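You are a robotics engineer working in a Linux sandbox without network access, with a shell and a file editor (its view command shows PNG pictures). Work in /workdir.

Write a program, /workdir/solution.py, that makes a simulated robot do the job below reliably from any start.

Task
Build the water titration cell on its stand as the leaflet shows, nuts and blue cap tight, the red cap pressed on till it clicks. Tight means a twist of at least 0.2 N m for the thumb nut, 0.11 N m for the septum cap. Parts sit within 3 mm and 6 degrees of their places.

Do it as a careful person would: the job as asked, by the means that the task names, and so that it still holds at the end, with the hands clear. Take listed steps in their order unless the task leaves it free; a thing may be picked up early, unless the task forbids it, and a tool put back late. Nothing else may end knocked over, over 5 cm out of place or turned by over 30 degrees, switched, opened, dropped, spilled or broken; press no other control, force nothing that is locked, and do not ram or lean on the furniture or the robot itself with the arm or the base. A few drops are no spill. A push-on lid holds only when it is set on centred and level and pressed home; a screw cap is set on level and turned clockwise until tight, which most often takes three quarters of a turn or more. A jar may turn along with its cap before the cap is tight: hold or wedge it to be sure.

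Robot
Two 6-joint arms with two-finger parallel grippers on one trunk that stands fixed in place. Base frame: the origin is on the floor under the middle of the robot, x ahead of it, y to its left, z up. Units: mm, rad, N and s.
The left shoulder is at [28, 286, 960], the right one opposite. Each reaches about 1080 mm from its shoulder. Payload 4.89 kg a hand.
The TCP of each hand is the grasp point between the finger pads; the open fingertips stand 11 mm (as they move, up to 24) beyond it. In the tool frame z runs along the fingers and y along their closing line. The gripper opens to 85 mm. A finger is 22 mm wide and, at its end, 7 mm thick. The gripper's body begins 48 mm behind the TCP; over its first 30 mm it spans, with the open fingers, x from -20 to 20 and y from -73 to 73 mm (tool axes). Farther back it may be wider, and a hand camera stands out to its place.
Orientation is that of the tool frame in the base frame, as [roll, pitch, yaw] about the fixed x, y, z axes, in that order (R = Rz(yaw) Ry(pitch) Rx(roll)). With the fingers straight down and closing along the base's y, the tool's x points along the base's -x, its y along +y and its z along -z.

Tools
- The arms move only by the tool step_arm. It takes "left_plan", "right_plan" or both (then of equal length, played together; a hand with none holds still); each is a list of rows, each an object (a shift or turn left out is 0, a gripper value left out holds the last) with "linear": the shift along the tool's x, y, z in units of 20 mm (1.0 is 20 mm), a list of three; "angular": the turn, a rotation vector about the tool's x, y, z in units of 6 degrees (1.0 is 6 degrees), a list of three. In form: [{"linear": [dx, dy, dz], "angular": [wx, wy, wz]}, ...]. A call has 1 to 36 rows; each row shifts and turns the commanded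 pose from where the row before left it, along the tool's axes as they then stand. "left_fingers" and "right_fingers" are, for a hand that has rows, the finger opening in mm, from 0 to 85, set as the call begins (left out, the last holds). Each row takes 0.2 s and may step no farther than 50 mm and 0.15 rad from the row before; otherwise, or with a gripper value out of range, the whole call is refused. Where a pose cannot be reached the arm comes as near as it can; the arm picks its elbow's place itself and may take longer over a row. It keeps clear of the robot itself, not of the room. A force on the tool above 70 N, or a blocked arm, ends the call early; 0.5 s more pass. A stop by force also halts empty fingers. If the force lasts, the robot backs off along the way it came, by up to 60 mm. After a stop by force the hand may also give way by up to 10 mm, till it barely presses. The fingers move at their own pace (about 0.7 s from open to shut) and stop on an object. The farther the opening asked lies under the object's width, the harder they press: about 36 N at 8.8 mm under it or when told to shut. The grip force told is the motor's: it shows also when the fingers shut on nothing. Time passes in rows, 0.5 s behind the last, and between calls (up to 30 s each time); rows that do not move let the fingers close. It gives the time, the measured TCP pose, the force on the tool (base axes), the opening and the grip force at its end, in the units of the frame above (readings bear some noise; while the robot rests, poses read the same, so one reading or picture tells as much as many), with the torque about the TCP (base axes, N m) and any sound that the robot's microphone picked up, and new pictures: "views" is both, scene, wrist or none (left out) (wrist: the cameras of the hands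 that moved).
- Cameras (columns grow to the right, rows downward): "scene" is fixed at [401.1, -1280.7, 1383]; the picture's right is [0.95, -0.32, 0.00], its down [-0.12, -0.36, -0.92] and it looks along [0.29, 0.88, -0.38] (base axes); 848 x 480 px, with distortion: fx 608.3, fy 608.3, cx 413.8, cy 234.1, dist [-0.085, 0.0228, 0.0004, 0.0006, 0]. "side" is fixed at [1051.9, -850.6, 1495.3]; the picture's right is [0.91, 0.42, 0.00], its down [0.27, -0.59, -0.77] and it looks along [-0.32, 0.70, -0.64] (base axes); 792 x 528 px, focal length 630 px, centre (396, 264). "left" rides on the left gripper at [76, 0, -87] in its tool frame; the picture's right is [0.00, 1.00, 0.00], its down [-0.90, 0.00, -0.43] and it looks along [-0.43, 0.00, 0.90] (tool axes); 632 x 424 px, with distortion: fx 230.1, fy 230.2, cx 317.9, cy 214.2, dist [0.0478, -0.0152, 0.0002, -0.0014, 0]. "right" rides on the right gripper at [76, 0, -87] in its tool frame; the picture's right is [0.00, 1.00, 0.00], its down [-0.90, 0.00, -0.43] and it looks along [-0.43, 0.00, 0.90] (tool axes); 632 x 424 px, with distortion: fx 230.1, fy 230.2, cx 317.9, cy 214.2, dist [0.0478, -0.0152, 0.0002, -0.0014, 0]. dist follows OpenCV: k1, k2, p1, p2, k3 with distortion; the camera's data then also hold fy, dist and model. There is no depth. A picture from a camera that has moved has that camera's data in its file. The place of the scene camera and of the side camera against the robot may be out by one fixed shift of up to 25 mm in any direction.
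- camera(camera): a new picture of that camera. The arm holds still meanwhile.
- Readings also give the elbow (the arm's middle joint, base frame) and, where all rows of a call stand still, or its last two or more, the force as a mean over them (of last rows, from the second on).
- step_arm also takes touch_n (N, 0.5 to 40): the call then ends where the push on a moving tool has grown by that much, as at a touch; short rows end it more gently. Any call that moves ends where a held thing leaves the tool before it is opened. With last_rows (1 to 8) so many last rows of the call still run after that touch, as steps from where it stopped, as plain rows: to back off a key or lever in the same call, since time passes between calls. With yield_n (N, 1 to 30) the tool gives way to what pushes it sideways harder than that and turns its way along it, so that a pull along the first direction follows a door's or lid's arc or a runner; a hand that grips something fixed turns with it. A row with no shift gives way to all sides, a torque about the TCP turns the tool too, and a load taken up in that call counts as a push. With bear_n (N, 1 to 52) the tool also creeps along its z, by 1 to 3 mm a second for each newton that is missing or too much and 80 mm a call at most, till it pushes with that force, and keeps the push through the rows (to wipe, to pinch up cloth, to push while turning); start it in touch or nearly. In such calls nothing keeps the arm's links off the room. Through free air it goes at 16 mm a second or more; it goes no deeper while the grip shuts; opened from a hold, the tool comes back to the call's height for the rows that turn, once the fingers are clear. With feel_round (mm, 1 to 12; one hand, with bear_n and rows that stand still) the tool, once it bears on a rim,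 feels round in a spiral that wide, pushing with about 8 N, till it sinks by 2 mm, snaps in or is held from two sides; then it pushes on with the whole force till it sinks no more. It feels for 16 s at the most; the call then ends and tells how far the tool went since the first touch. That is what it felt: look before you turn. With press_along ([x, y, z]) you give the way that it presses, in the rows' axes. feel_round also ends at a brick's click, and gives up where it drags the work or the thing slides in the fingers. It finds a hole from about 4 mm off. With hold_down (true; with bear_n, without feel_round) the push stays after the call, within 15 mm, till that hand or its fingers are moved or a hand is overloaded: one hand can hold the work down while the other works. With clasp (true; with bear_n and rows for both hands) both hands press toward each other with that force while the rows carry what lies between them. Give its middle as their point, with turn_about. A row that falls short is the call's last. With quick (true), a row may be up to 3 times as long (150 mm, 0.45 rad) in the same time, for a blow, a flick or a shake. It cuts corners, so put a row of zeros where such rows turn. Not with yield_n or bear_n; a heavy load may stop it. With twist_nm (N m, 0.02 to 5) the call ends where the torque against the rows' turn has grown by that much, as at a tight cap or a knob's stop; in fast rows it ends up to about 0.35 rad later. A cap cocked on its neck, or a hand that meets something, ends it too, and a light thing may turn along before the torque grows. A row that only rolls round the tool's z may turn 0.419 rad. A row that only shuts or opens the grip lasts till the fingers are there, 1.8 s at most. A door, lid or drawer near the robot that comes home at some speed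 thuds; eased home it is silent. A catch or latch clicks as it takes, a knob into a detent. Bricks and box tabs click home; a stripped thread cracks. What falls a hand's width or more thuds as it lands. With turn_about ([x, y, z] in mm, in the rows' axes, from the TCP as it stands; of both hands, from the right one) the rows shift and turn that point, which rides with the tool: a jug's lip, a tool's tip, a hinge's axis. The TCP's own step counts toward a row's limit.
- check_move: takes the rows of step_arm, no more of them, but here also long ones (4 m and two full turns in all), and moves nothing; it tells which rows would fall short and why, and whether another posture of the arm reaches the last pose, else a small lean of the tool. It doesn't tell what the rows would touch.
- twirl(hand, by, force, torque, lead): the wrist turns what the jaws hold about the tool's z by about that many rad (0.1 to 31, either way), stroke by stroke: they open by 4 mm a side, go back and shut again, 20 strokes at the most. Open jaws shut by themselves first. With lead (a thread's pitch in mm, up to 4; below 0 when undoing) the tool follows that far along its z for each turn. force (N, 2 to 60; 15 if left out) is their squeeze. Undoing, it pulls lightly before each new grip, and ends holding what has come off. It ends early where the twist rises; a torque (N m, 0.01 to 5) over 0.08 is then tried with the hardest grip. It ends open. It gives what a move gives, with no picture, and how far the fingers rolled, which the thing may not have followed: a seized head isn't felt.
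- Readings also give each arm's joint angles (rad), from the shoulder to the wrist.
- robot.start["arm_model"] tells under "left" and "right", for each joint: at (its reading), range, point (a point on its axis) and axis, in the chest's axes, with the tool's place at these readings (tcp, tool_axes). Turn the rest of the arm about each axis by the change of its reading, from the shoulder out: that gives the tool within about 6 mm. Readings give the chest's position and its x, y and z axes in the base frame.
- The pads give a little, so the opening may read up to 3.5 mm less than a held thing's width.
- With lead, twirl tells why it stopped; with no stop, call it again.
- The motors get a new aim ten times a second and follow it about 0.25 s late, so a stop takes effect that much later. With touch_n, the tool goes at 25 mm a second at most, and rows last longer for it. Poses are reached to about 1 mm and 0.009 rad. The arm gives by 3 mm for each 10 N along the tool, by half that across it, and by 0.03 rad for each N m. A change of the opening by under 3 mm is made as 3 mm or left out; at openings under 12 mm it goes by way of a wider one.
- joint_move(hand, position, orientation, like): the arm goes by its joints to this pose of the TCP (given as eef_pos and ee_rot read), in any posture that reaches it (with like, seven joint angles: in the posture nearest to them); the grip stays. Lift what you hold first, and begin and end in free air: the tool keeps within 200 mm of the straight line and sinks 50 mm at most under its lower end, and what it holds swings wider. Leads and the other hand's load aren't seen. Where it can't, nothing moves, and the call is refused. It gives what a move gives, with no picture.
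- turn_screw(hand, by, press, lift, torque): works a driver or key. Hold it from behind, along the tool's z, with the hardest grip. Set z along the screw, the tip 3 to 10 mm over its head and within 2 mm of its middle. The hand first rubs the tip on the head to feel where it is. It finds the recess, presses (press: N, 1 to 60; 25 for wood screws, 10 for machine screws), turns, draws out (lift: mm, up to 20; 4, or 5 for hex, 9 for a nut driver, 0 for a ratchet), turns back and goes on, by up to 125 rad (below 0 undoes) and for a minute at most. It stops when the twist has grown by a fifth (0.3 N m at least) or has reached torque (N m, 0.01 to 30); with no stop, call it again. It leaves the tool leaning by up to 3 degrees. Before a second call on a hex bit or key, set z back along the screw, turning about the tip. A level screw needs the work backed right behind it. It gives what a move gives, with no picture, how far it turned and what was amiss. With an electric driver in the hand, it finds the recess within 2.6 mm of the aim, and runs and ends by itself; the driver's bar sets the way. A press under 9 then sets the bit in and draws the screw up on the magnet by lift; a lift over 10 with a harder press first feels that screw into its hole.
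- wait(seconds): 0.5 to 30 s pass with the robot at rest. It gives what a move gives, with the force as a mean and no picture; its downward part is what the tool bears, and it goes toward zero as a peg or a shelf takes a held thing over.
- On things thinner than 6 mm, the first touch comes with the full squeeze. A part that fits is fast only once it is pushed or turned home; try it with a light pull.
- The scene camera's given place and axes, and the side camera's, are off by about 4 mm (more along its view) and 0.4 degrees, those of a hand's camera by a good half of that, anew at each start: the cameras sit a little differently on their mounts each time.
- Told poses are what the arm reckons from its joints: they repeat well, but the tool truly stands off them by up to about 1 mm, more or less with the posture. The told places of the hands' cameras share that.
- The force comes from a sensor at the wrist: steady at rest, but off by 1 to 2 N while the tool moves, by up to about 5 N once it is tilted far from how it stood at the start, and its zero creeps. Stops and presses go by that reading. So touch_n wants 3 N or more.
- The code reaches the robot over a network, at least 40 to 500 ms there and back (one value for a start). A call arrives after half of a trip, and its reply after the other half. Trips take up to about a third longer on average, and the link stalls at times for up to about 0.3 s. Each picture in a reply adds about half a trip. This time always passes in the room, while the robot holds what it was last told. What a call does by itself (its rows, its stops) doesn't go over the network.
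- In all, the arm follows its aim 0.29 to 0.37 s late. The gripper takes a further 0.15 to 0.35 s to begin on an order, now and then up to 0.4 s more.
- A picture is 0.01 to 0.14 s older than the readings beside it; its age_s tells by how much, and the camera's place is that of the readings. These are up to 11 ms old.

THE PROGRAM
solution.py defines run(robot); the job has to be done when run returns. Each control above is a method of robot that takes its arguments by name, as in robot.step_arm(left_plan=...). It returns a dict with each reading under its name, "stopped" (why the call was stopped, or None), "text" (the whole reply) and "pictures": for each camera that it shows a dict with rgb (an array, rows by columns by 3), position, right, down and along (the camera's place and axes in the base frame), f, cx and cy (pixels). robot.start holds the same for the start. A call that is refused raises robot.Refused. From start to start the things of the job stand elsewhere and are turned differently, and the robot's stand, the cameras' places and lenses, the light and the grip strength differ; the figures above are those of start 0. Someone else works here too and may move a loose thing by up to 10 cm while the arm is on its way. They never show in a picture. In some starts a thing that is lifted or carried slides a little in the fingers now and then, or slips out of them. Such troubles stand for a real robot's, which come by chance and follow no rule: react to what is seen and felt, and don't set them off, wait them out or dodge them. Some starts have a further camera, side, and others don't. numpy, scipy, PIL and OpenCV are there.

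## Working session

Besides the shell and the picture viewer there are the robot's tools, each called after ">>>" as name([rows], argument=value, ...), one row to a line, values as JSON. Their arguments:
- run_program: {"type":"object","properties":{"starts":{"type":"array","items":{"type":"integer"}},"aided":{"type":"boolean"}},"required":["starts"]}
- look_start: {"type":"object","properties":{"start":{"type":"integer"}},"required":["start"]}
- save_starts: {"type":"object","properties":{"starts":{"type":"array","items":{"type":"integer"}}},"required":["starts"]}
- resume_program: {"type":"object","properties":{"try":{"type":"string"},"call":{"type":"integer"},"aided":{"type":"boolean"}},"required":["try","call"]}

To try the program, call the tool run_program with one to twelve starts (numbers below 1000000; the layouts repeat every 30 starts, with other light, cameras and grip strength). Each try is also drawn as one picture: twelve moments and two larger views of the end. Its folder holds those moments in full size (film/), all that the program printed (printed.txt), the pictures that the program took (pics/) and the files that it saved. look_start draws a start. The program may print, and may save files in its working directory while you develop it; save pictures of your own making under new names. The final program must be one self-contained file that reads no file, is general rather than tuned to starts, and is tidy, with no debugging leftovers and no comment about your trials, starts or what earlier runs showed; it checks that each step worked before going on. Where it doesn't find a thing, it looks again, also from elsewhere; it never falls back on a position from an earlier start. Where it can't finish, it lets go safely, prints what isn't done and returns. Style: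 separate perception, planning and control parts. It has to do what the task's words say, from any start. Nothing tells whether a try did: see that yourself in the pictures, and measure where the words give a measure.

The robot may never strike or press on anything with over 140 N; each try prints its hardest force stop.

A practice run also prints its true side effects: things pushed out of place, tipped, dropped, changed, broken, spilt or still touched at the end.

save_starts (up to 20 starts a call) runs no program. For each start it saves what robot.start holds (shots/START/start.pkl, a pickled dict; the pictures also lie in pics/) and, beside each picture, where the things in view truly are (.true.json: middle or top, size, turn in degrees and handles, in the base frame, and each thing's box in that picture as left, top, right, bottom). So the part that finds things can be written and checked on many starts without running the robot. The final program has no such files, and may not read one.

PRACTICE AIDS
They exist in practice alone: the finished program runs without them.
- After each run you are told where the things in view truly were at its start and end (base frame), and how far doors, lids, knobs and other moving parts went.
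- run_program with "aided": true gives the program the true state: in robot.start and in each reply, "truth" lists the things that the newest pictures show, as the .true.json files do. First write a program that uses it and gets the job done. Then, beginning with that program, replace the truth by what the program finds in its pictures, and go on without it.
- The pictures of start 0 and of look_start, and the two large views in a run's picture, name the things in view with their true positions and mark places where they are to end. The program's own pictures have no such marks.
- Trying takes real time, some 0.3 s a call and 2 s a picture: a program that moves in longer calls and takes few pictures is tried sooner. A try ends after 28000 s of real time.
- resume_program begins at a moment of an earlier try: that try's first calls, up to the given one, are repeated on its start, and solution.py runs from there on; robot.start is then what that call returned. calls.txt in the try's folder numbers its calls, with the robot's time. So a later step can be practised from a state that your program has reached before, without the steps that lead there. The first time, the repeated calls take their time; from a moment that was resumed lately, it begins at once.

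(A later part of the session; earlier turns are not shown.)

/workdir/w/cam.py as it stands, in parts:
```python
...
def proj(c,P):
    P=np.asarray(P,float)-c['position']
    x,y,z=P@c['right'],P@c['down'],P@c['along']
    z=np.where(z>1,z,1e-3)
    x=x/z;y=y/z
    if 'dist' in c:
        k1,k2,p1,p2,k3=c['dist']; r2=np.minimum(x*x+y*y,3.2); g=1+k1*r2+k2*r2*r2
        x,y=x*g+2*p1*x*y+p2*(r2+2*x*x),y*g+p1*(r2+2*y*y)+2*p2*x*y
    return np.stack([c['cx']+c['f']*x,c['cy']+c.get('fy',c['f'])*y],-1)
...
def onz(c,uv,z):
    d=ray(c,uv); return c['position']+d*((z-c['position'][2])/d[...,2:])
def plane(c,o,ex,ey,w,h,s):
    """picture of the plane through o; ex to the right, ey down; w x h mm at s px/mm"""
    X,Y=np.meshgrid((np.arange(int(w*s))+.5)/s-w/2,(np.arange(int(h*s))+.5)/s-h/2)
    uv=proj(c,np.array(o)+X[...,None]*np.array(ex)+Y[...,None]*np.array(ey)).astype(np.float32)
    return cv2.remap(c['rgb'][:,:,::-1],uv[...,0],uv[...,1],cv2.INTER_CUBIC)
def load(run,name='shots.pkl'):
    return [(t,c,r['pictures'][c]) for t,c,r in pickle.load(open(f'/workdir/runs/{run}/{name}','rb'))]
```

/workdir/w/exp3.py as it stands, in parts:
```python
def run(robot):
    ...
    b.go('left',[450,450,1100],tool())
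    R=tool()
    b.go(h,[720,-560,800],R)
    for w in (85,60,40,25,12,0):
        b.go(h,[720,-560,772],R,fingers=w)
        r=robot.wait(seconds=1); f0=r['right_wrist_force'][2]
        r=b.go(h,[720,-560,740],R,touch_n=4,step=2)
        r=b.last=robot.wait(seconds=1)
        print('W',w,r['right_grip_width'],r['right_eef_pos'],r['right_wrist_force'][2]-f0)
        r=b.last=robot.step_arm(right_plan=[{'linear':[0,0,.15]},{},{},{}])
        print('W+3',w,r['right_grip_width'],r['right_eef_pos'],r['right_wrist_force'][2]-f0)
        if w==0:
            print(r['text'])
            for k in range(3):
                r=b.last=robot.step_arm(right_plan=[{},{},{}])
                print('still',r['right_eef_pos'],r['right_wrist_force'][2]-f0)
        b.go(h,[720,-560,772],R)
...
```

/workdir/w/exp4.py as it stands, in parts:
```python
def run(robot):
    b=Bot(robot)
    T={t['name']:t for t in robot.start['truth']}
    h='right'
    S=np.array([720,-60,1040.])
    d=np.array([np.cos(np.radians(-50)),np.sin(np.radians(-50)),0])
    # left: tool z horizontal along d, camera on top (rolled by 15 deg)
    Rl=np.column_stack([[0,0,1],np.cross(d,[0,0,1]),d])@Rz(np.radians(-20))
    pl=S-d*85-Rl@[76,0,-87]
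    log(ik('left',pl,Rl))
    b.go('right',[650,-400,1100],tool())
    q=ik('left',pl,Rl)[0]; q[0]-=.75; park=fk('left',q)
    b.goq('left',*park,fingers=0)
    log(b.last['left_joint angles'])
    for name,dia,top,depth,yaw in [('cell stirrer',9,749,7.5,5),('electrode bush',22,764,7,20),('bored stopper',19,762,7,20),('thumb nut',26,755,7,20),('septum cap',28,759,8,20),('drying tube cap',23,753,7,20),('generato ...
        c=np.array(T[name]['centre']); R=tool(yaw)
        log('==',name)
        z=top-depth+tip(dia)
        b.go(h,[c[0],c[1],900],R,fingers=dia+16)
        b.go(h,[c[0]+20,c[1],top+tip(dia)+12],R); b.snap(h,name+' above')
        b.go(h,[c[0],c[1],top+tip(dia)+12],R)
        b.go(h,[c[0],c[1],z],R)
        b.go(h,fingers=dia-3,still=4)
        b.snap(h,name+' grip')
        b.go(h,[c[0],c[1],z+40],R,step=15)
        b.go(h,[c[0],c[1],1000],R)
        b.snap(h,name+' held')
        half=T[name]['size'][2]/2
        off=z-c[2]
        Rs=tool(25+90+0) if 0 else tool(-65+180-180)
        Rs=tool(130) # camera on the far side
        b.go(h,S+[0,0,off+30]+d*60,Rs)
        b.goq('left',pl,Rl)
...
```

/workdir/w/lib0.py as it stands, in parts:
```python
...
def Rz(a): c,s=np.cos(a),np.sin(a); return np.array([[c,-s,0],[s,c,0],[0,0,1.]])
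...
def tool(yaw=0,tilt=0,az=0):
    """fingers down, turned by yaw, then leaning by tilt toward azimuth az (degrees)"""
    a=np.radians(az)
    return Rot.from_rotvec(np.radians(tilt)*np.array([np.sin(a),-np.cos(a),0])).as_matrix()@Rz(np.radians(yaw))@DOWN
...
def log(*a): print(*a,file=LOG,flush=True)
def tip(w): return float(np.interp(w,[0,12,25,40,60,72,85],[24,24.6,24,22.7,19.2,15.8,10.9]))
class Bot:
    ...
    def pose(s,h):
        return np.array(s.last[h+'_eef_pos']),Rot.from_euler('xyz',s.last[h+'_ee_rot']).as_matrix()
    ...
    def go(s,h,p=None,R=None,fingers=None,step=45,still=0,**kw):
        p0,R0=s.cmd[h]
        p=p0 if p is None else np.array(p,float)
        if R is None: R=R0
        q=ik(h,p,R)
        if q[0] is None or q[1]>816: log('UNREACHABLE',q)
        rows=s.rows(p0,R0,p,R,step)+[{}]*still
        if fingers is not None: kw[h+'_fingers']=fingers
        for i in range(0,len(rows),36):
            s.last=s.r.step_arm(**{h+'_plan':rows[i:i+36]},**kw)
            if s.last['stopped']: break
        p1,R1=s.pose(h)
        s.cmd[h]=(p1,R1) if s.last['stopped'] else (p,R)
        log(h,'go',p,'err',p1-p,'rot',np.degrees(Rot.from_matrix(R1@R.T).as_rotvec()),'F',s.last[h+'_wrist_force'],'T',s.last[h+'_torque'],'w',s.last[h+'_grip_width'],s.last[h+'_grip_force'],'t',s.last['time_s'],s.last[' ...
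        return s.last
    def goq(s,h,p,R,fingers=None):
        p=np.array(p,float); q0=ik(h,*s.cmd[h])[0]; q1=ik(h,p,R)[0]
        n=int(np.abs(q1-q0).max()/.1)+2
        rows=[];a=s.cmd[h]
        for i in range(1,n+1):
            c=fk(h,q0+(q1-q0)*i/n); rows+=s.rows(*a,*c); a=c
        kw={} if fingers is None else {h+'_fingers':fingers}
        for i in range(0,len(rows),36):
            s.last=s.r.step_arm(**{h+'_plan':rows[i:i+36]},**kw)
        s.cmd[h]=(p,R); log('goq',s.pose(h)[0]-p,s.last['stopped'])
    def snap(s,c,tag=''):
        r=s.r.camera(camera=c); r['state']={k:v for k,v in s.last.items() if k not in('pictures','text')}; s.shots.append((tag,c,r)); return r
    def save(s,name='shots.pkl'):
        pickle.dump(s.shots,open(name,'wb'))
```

```bash
cd /workdir; grep -n -A22 "== generator" runs/008_start2/log.txt | cut -c1-250; grep -n "stopped\|UNREA" runs/008_start2/log.txt | cut -c1-400;  grep -A5 "==" runs/008_start2/log.txt | awk 'NR%7==1 || NR%7==6' | sed 's/.* w / w /' | paste - -; python3 -c "
import sys; sys.path.insert(0,'w')
from cam import *
S=load('008_start2')
ims=[]
for t,c,p in S:
    if c=='left':
        im=p['rgb'][:,:,::-1][:260,190:450].copy(); cv2.putText(im,t,(2,12),0,.45,(0,255,255),1); ims.append(im)
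ims+= [ims[0]*0]*(24-len(ims))
cv2.imwrite('w/a.png',np.vstack([np.hstack(ims[i:i+6]) for i in range(0,24,6)]))
"
```

```text
119:== generator electrode
120-right go [ 710. -242.  900.] err [ 0.2 -0.2 -0.8] rot [-0.05  0.41  0.2 ] F [-0.1, 0.1, -0.7] T [-0.04, -0.03, 0.0] w 44.9 0.1 t 253.1  
121-right go [ 730.   -242.    861.74] err [ 0.4  -0.1  -1.34] rot [-0.05  0.41  0.2 ] F [-0.1, -0.2, 0.2] T [0.01, -0.03, 0.01] w 44.9 0.0 t 254.1  
122-right go [ 710.   -242.    861.74] err [ 0.   -0.2  -1.04] rot [-0.1   0.21  0.2 ] F [0.2, 0.4, -0.7] T [-0.07, 0.01, 0.0] w 44.9 0.1 t 255.2  
123-right go [ 710.   -242.    837.74] err [ 0.6   0.1  -1.04] rot [-0.01  0.3   0.2 ] F [-0.2, 0.1, -0.2] T [-0.03, -0.05, 0.0] w 44.9 0.1 t 256.2  
124-right go [ 710.   -242.    837.74] err [ 0.5   0.1  -1.04] rot [-0.01  0.3   0.2 ] F [-0.4, 0.0, -0.3] T [-0.01, -0.07, 0.01] w 25.0 0.1 t 258.4  
125-right go [ 710.   -242.    877.74] err [ 0.4   0.1  -1.34] rot [-0.01  0.3   0.2 ] F [0.0, 0.2, -1.0] T [-0.05, -0.01, 0.0] w 25.0 0.0 t 259.9  
126-right go [ 710. -242. 1000.] err [ 0.5  0.1 -0.7] rot [-0.12  0.26  0.2 ] F [0.0, -0.1, -0.5] T [-0.01, 0.0, -0.01] w 25.0 0.0 t 261.3  
127-right go [ 758.57 -105.96 1124.74] err [ 0.83  0.16 -1.64] rot [-0.15 -0.    0.21] F [0.5, -0.2, -1.1] T [0.0, 0.05, -0.01] w 25.0 0.0 t 265.0  
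128-goq [-1.67  4.04  2.42] None
129-right go [ 734.78  -77.62 1094.74] err [ 0.22 -0.18 -1.14] rot [-0.19 -0.04  0.1 ] F [0.6, -0.1, -0.2] T [0.01, 0.07, 0.0] w 24.6 0.0 t 271.5  
130-UNREACHABLE (None, np.float64(844.6676688621268))
131-right go [ 777.89 -128.99 1096.06] err [-9.59  9.79 -2.76] rot [-8.96 -7.68 -0.23] F [0.3, -2.3, 0.0] T [0.21, -0.01, -0.11] w 24.6 0.0 t 273.6  
132-goq [-0.91  4.37 -0.88] None
133-right go [ 739.28  -82.98 1094.74] err [ -8.88   9.58 -15.04] rot [-9.12 -7.67 -0.19] F [0.5, 0.3, -0.7] T [-0.08, 0.04, -0.02] w 24.6 0.0 t 280.3  
134-right go [ 710. -242. 1000.] err [ 1.3 -3.3  7.5] rot [-8.9  -7.94 -0.23] F [0.5, 0.9, -0.5] T [-0.17, 0.05, -0.03] w 25.0 0.0 t 283.9  
135-right go [ 710.   -242.    867.74] err [ 19.   -24.    10.26] rot [-9.03 -7.61 -0.31] F [0.3, 0.9, -0.7] T [-0.18, 0.02, -0.02] w 24.6 0.1 t 285.2  
136-right go [ 710.   -242.    838.24] err [ 22.8  -29.1   10.86] rot [-8.99 -7.72 -0.32] F [-0.1, 0.8, -0.5] T [-0.16, -0.02, -0.02] w 24.6 0.1 t 286.6  
137-right go [ 710.   -242.    838.24] err [ 22.8  -29.1   10.76] rot [-8.99 -7.72 -0.32] F [0.1, 0.8, -0.6] T [-0.16, 0.0, -0.02] w 44.5 0.1 t 288.8  
138-right go [ 710. -242.  960.] err [ 6.  -9.7  8.5] rot [-8.99 -7.72 -0.32] F [0.3, 1.0, -0.9] T [-0.21, 0.02, -0.02] w 44.5 0.0 t 290.1  
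139-== drying tube
140-right go [ 733. -337.  900.] err [ 12.4 -17.8  27.1] rot [-8.95 -7.64 -0.31] F [0.5, 0.9, -0.9] T [-0.18, 0.06, -0.03] w 37.4 0.1 t 291.5  
141-right go [ 753.   -337.    846.14] err [ 20.2  -25.7   32.06] rot [-9.06 -7.68 -0.31] F [0.5, 1.0, -0.8] T [-0.18, 0.07, -0.04] w 37.4 0.0 t 292.7  
102:right go [ 680.   -205.    789.09] err [-1.9  -0.1  19.21] rot [ 0.07 -0.1   0.2 ] F [0.0, 0.5, 1.6] T [-0.1, -0.02, 0.01] w 38.6 0.3 t 213.5 stopped in row 3 (right hand): the force on the tool passed its limit at 92 N (the readings are from after the stop); the commanded pose is now the measured one 
130:UNREACHABLE (None, np.float64(844.6676688621268))
150:UNREACHABLE (None, np.float64(831.8485072791718))
189:UNREACHABLE (None, np.float64(850.1441806432628))
209:UNREACHABLE (None, np.float64(846.5575415082078))
== cell stirrer	 w 9.4 30.0 t 19.3  
== electrode bush	 w 21.8 16.9 t 59.9  
== bored stopper	 w 18.7 16.8 t 99.2  
== thumb nut	 w 24.2 42.6 t 139.1  
== septum cap	 w 27.3 17.0 t 178.4  
== drying tube cap	 w 19.5 0.4 t 218.0  
== generator electrode	 w 25.0 0.1 t 258.4  
== drying tube	 w 18.3 0.1 t 297.0  
== septum	 w 13.7 0.0 t 335.8  
== indicator electrode	 w 10.5 0.2 t 375.5  
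== drain tube	 w 9.4 0.1 t 414.4  
```

View /workdir/w/a.png

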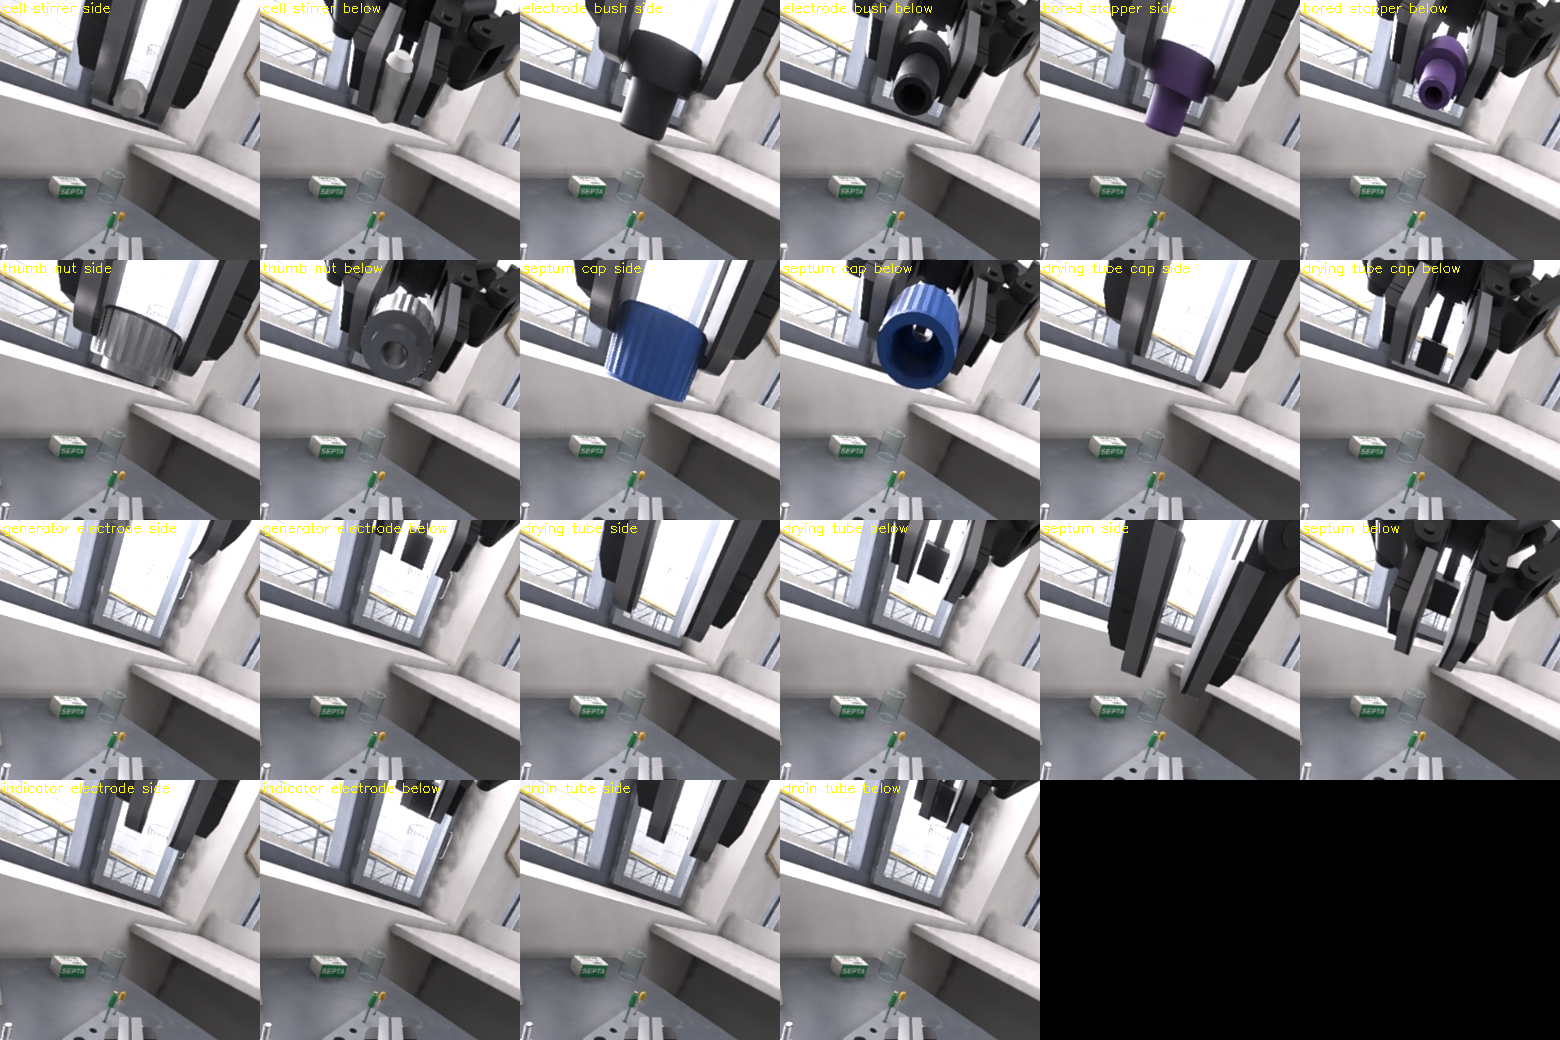

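```bash
cd /workdir; python3 - <<'E'
s=open('w/lib0.py').read()
s=s.replace("s.cmd[h]=(p1,R1) if s.last['stopped'] else (p,R)","s.cmd[h]=(p1,R1) if s.last['stopped'] or np.linalg.norm(p1-p)>(9 if kw.get('bear_n') is None and getattr(s,'contact',0) else 2) else (p,R)")
s=s.replace("s.cmd[h]=(p,R); log('goq'","s.cmd[h]=s.pose(h); log('goq'")
open('w/lib0.py','w').write(s)
s=open('w/exp4.py').read()
s=s.replace("[720,-60,1040.]","[680,-80,1010.]")
i=s.index("[('cell stirrer'"); j=s.index("]:",i)
s=s[:i]+"[('generator electrode',28,826,12,20),('drying tube',22,810,16,20),('septum',17,778,5,20),('indicator electrode',14,845,20,20),('drain tube',12,832,12,20),('drying tube cap',23,753,7,-60)"+s[j:]
s=s.replace("b.go(h,[c[0]+20,c[1],top+tip(dia)+12],R); b.snap","b.go(h,[c[0],c[1],top+tip(dia)+12],R); b.snap")
s=s.replace("z+40],R,step=15","z+40],R,step=10")
s+='''
    # the large parts from near by
    h='left'
    b.go('right',[600,-450,1050],tool())
    b.goq(h,[600,300,1000],tool(),fingers=85)
    for name,pts in (('cover',[([760,281,830],tool(0)),([700,350,830],tool(90)),([720,300,800],tool(0,40,0)),([700,300,800],tool(29,45,29))]),
                     ('ring',[([900,346,900],tool(0,10,0)),([930,346,820],tool(0,10,0)),([880,346,790],tool(0,45,0))]),
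                     ('cell',[([860,165,940],tool(-15,20,-15)),([950,150,900],tool(-15,20,-15)),([850,200,900],tool(-15,45,-15)),([830,200,830],tool(-25,55,-25))]),
                     ('stand',[([800,100,950],tool(-30,30,-30)),([900,-40,930],tool(-30,25,-30)),([760,20,930],tool(-30,45,-30)),([760,20,880],tool(-30,55,-30))])):
        for p,R in pts:
            b.go(h,p,R); b.snap(h,name)
        b.go(h,[800,250,960],tool(0,20,0))
    b.save()
'''
open('w/exp4.py','w').write(s)
E
cat w/lib0.py w/exp4.py > solution.py
```

```text
(no output)
```

>>> run_program(starts=[2], aided=true)

```text
start 2: the program ran to its end; ended at 295 s after 176 calls; force stops 0; side effects: none; picture: runs/009_start2/film.png
truly, at the start (base frame, mm): titration cell middle [907.0, 165.0, 780.0], turned -128.0 degrees; cell stirrer middle [612.0, 85.0, 745.0], turned -175.0 degrees; seal ring middle [898.0, 346.0, 744.0], turned -1.0 degrees; cell cover middle [700.0, 281.0, 752.0], turned 119.0 degrees; septum middle [866.0, -381.0, 771.0], turned -74.0 degrees; electrode bush middle [618.0, -7.0, 752.0], turned 53.0 degrees; bored stopper middle [702.0, 11.0, 751.0], turned 163.0 degrees; indicator electrode middle [905.0, -346.0, 794.0], turned -74.0 degrees; drain tube middle [917.0, -391.0, 788.0], turned -74.0 degrees; generator electrode middle [710.0, -242.0, 783.0], turned 137.0 degrees; drying tube middle [733.0, -337.0, 775.0], turned 98.0 degrees; thumb nut middle [683.0, -56.0, 747.0], turned -10.0 degrees; thumb nut middle [703.0, -135.0, 747.0], turned 140.0 degrees; septum cap middle [625.0, -139.0, 750.0], turned -55.0 degrees; drying tube cap middle [660.0, -205.0, 746.0], turned 167.0 degrees
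truly, at the end (base frame, mm): titration cell middle [907.0, 165.0, 780.0], turned -128.0 degrees; cell stirrer middle [612.0, 85.0, 745.0], turned -175.0 degrees; seal ring middle [898.0, 346.0, 744.0], turned -1.0 degrees; cell cover middle [700.0, 281.0, 752.0], turned 119.0 degrees; septum middle [866.0, -381.0, 771.0], turned -74.0 degrees; electrode bush middle [618.0, -7.0, 752.0], turned 53.0 degrees; bored stopper middle [702.0, 11.0, 751.0], turned 163.0 degrees; indicator electrode middle [905.0, -346.0, 795.0], turned -74.0 degrees; drain tube middle [917.0, -391.0, 788.0], turned -75.0 degrees; generator electrode middle [710.0, -242.0, 783.0], turned 137.0 degrees; drying tube middle [733.0, -337.0, 775.0], turned 98.0 degrees; thumb nut middle [683.0, -56.0, 747.0], turned -10.0 degrees; thumb nut middle [703.0, -135.0, 747.0], turned 140.0 degrees; septum cap middle [625.0, -139.0, 750.0], turned -55.0 degrees; drying tube cap middle [659.0, -204.0, 746.0], turned 168.0 degrees; electrode holder middle [876.0, -330.0, 755.0], turned -74.0 degrees
```

```bash
cd /workdir; grep -n "stopped\|UNREA" runs/009_start2/log.txt | cut -c1-300;  grep -A5 "==" runs/009_start2/log.txt | awk 'NR%7==1 || NR%7==6' | sed 's/.* w / w /' | paste - -; cat > w/side.py <<'E'
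import sys; sys.path.insert(0,'w')
from cam import *; from lib0 import Rot
def sides(run,names,H,s,zc,W=36):
    out=[]
    for t,c,r in pickle.load(open(f'runs/{run}/shots.pkl','rb')):
        if t.endswith(' side') and t[:-5] in names:
            p=r['pictures'][c]; tcp=np.array(r['state']['right_eef_pos'])
            v=tcp-p['position']; v[2]=0; D=np.linalg.norm(v); v/=D; ex=np.cross(v,[0,0,1])
            im=plane(p,tcp-[0,0,zc],ex,[0,0,-1],W,H,s)
            im=(255*(im/255.)**.7).astype(np.uint8)
            for z in range(int(zc-H/2)//5*5,int(zc+H/2),5):
                y=int((z-zc+H/2)*s); cv2.line(im,(0,y),(14,y),(0,0,255)); cv2.putText(im,str(z),(15,y+4),0,.4,(0,0,255))
            for x in range(-15,16,5):
                xx=int((x+W/2)*s); cv2.line(im,(xx,im.shape[0]-14),(xx,im.shape[0]),(0,0,255))
            cv2.putText(im,t[:-5],(2,12),0,.45,(0,255,255),1); out.append(im)
            print(t,'D',round(D,1),'cam below tcp',round(tcp[2]-p['position'][2],1))
    return out
if __name__=='__main__':
    a=sides('008_start2',['electrode bush','bored stopper','thumb nut','septum cap'],40,12,28,40)+sides('009_start2',['septum','drying tube cap'],40,12,28,40)
    cv2.imwrite('w/a.png',np.vstack([np.hstack(a[:3]),np.hstack(a[3:])]))
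    a=sides('009_start2',['generator electrode','drying tube','indicator electrode','drain tube'],112,10,55,40)
    cv2.imwrite('w/b.png',np.hstack(a))
E
python3 w/side.py
```

```text
== generator electrode	 w 28.1 16.4 t 16.0  
== drying tube	 w 21.4 21.3 t 54.4  
== septum	 w 16.8 9.0 t 94.0  
== indicator electrode	 w 14.0 17.8 t 133.5  
== drain tube	 w 12.1 17.2 t 173.0  
== drying tube cap	 w 22.6 16.8 t 214.5  
electrode bush side D 86.3 cam below tcp 29.7
bored stopper side D 86.9 cam below tcp 28.6
thumb nut side D 87.9 cam below tcp 25.3
septum cap side D 88.5 cam below tcp 25.8
septum side D 86.2 cam below tcp 25.4
drying tube cap side D 160.4 cam below tcp 27.2
generator electrode side D 108.4 cam below tcp 55.0
drying tube side D 99.8 cam below tcp 43.1
indicator electrode side D 115.5 cam below tcp 56.0
drain tube side D 109.5 cam below tcp 54.9
```

View /workdir/w/a.png

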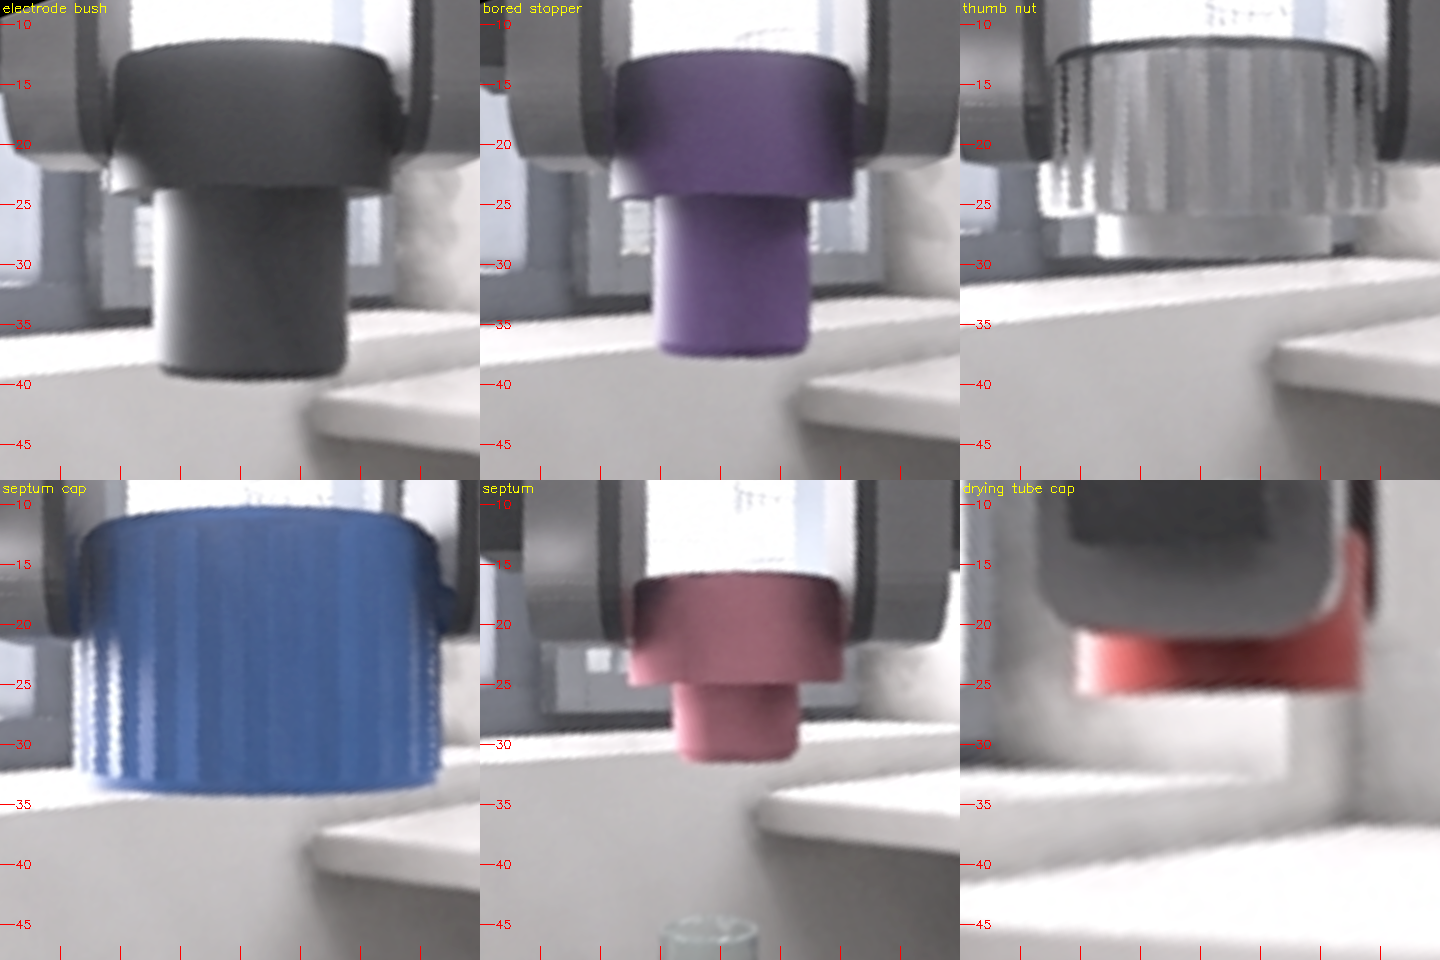

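View /workdir/w/b.png

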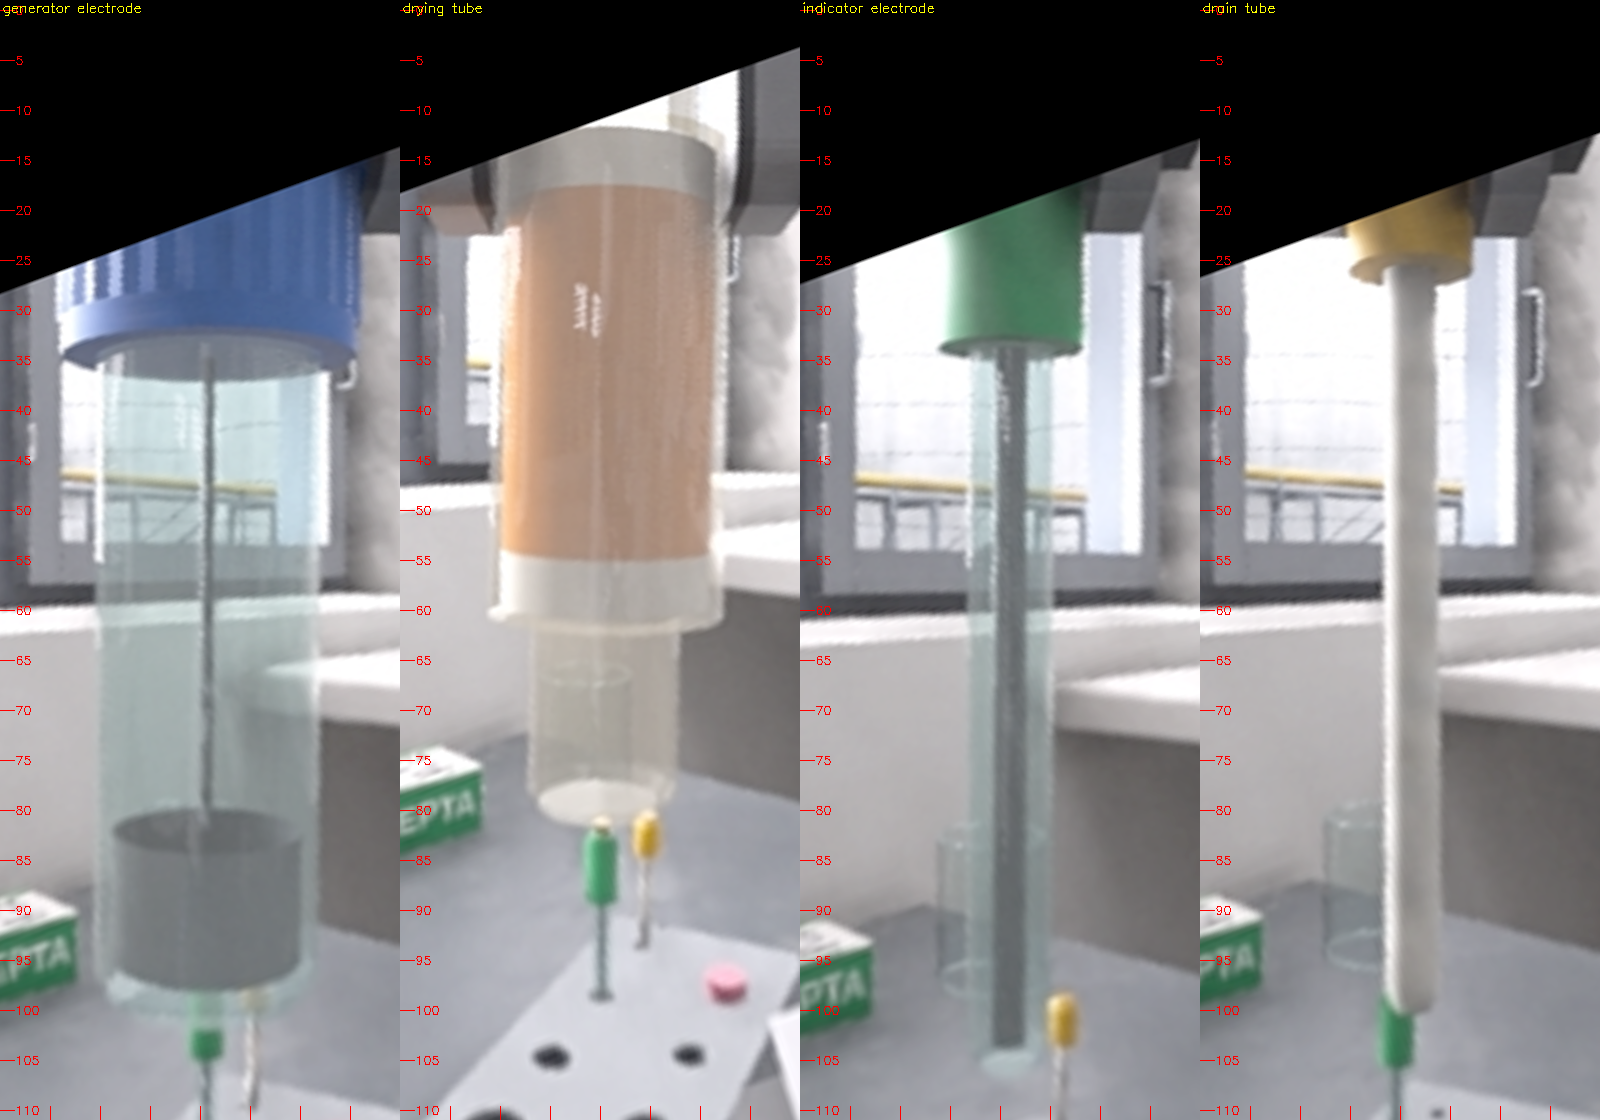

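```bash
cd /workdir; python3 -c "
import sys; sys.path.insert(0,'w')
from cam import *
S=load('008_start2')[:25]+load('009_start2')
rows=[]
for kind in ('above','held'):
  ims=[]
  for t,c,p in S:
    if t.endswith(kind):
        im=p['rgb'][:,:,::-1][130:330,268:368]; im=cv2.resize(im,None,fx=1.7,fy=1.7,interpolation=2); cv2.putText(im,t,(2,12),0,.4,(0,255,255),1); ims.append(im)
  rows.append(np.hstack(ims))
ims=[]
for t,c,p in S:
    if t.endswith('below'):
        im=p['rgb'][:,:,::-1][0:140,280:380]; im=cv2.resize(im,None,fx=1.7,fy=1.7,interpolation=2); ims.append(im)
rows.append(np.hstack(ims))
cv2.imwrite('w/a.png',np.vstack(rows))
ims=[p['rgb'][:300,60:572,::-1] for t,c,p in S if t in('cover','ring','cell','stand')]
ims+=[ims[0]*0]
cv2.imwrite('w/b.png',np.vstack([np.hstack(ims[i:i+4]) for i in range(0,16,4)]))
"
```

```text
(no output)
```

View /workdir/w/a.png

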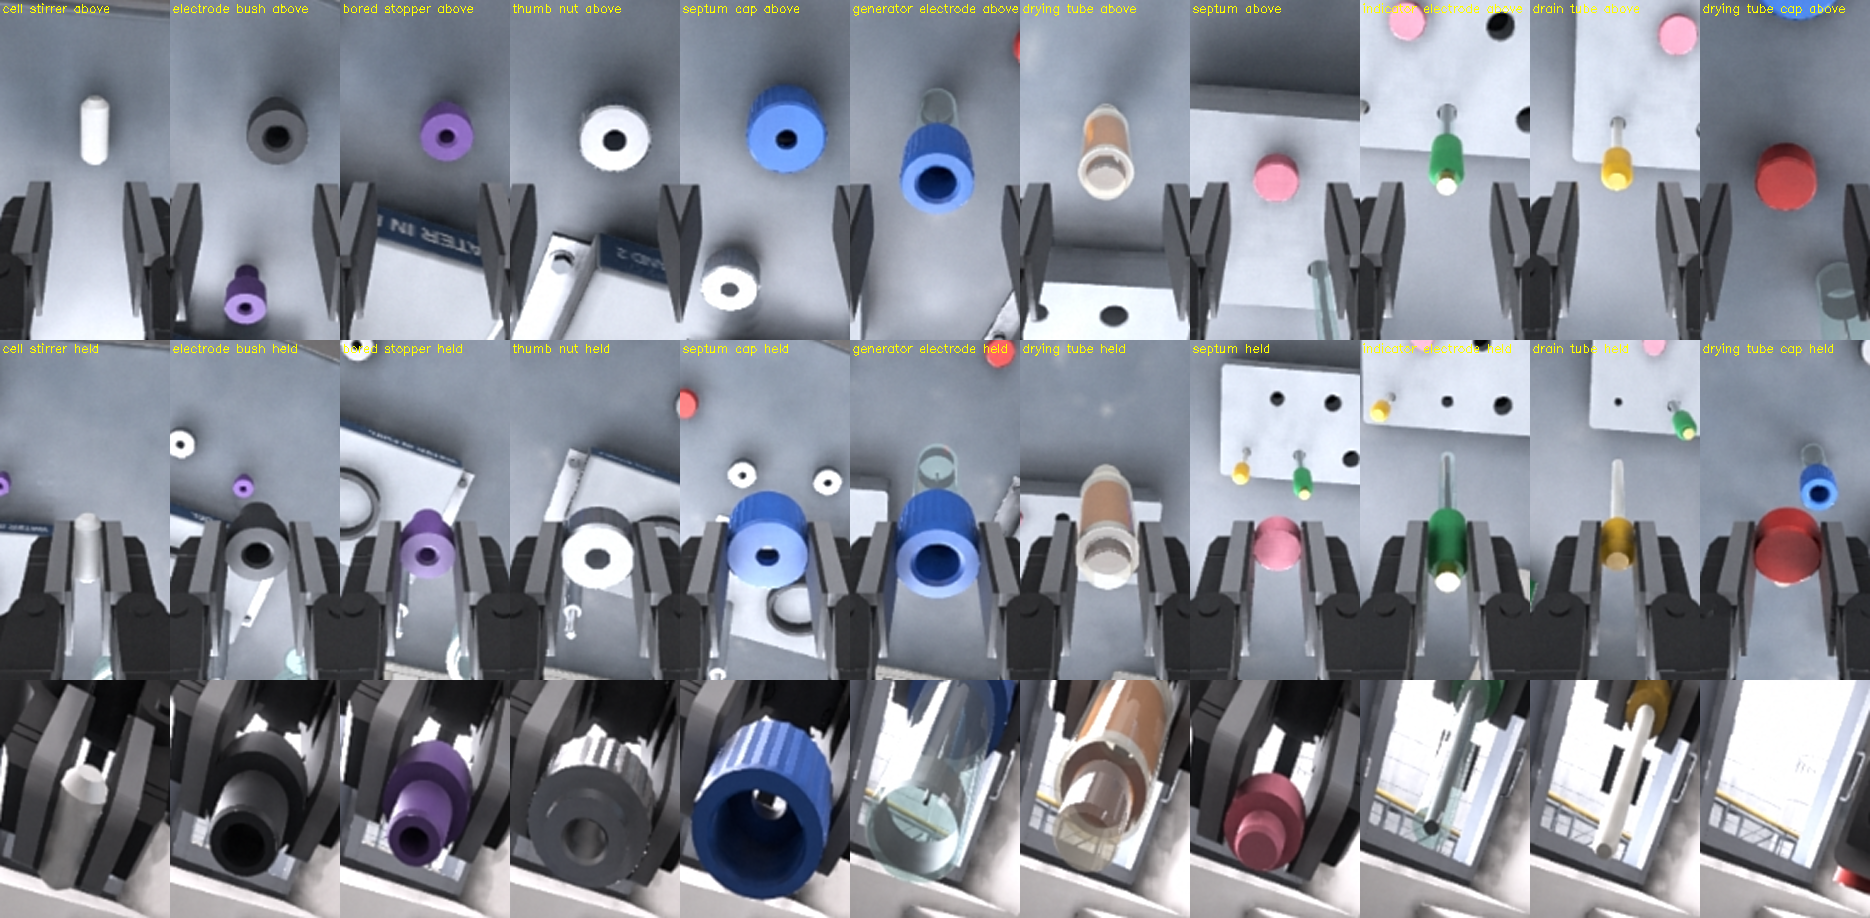

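View /workdir/w/b.png

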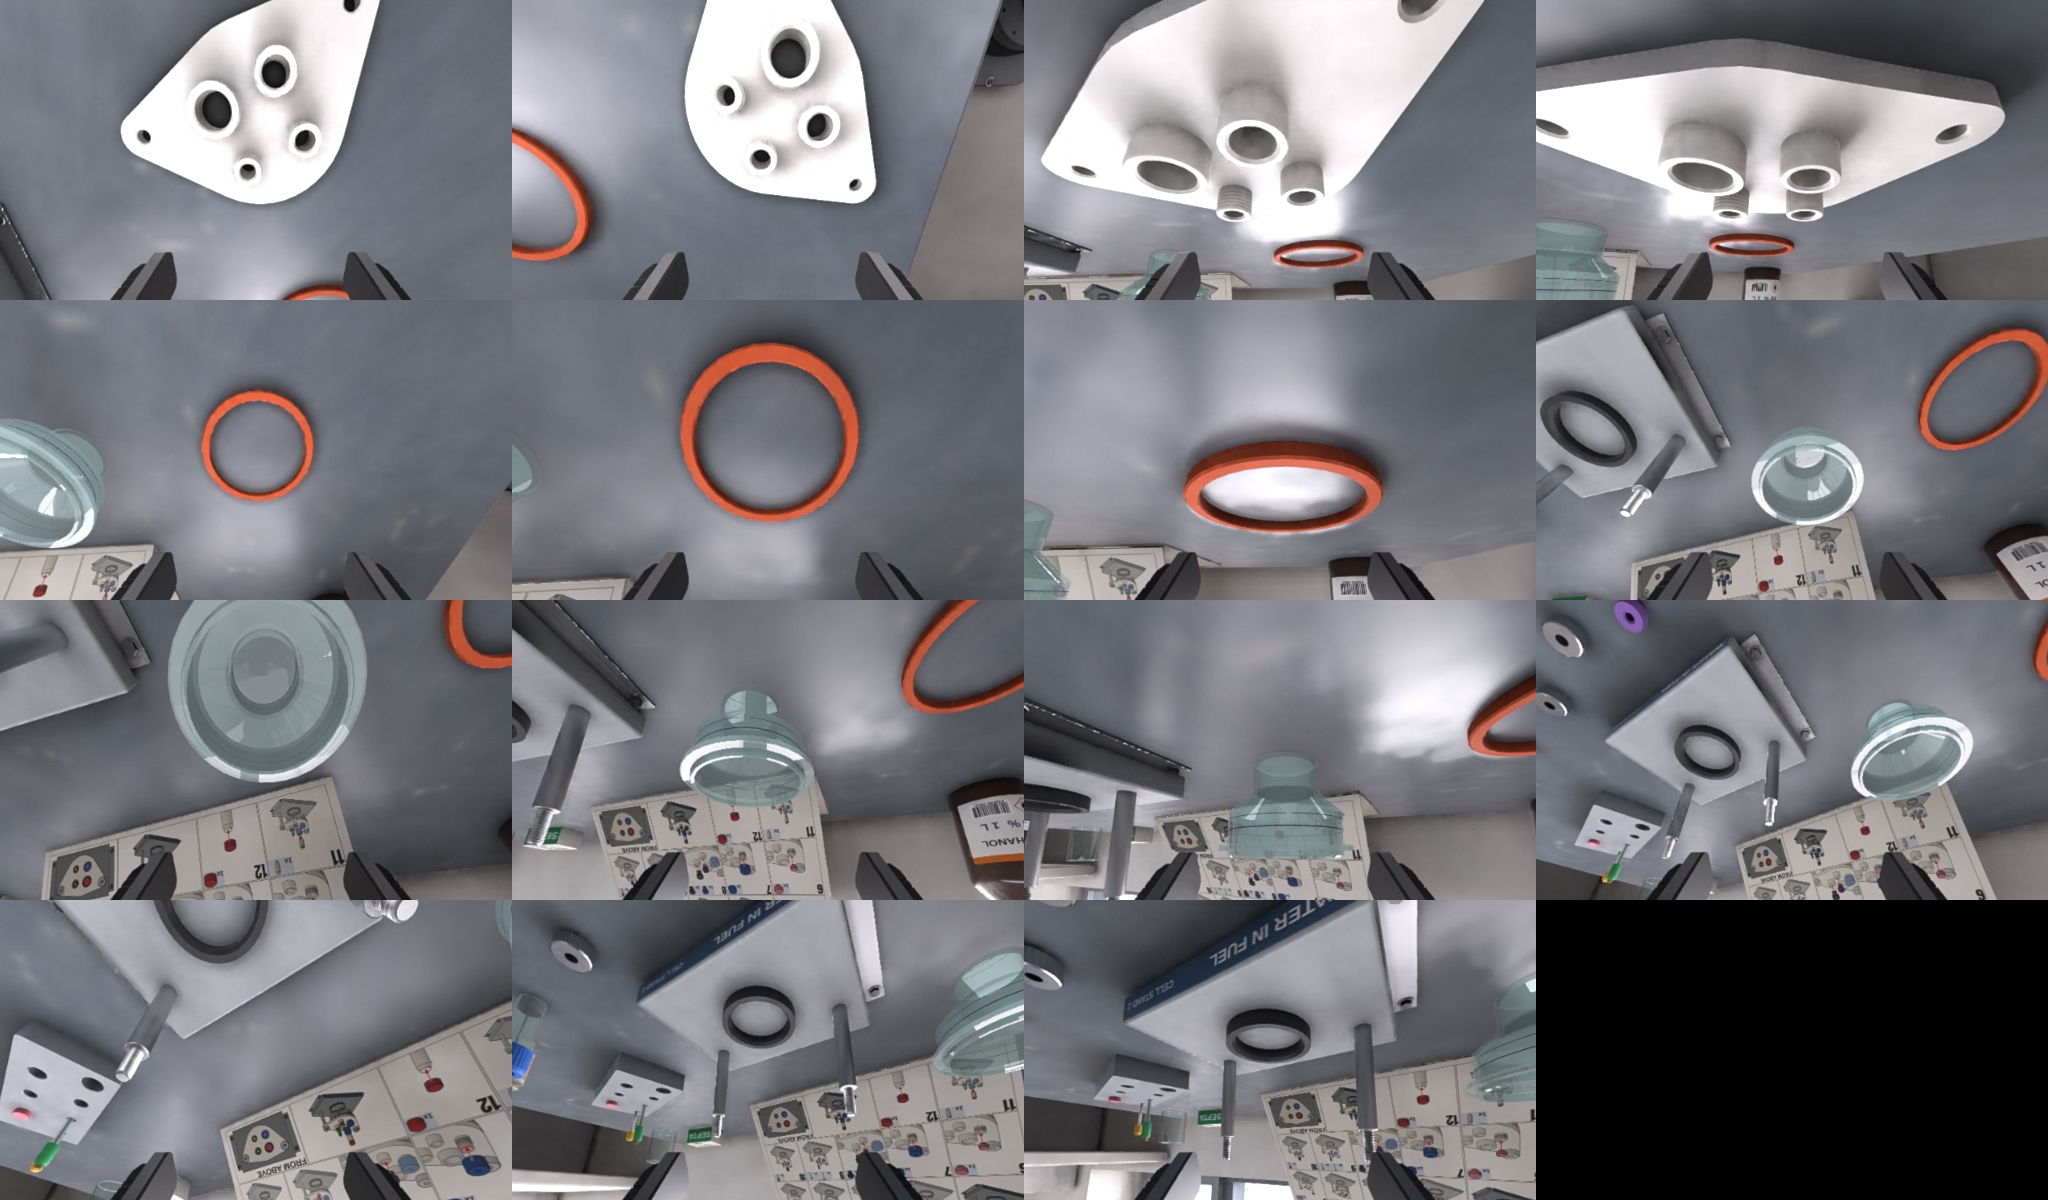

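```bash
cd /workdir; cat > w/t1.py <<'E'
import sys; sys.path.insert(0,'w')
from cam import *; from lib0 import Rz
S=load('009_start2')
G=lambda n:[p for t,c,p in S if t==n]
def grid(im,w,h,s,step=20):
    im=im.copy()
    for x in range(-int(w/2//step)*step,int(w/2)+1,step):
        X=int((x+w/2)*s); cv2.line(im,(X,0),(X,im.shape[0]),(0,0,255) if x==0 else (255,120,0),1) if x==0 else cv2.line(im,(X,0),(X,8),(0,0,255)); cv2.putText(im,str(x),(X+2,18),0,.35,(0,0,255))
    for y in range(-int(h/2//step)*step,int(h/2)+1,step):
        Y=int((-y+h/2)*s); cv2.line(im,(0,Y),(im.shape[1] if y==0 else 8,Y),(0,0,255)); cv2.putText(im,str(y),(10,Y+4),0,.35,(0,0,255))
    return im
A=Rz(np.radians(119)); c=G('cover')
a=grid(plane(c[0],[700,281,750],A[:,0],-A[:,1],200,130,4),200,130,4)
b=grid(plane(c[0],[700,281,764],A[:,0],-A[:,1],200,130,4),200,130,4)
st=G('stand'); ce=G('cell')
print(onz(st[0],[60+170,148],775))
o=onz(st[0],[60+172,150],775); A=Rz(np.radians(-90+3))
d=grid(plane(st[0],[o[0],o[1],764],A[:,0],-A[:,1],266.7,200,3),266.7,200,3)
p=ce[3]; v=np.array([907,165,780.])-p['position']; v[2]=0; print(np.linalg.norm(v),p['position']); v/=np.linalg.norm(v)
e=grid(plane(p,[907,165,780],np.cross(v,[0,0,1]),[0,0,-1],133.4,100,6),133.4,100,6,10)
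cv2.imwrite('w/a.png',np.vstack([np.hstack([a,b]),np.hstack([d[:600,:800],e[:600,:800]])]))
E
python3 w/t1.py
```

```text
[806.42 -23.21 775.  ]
199.37025856431043 [725.5 247.5 818.4]
```

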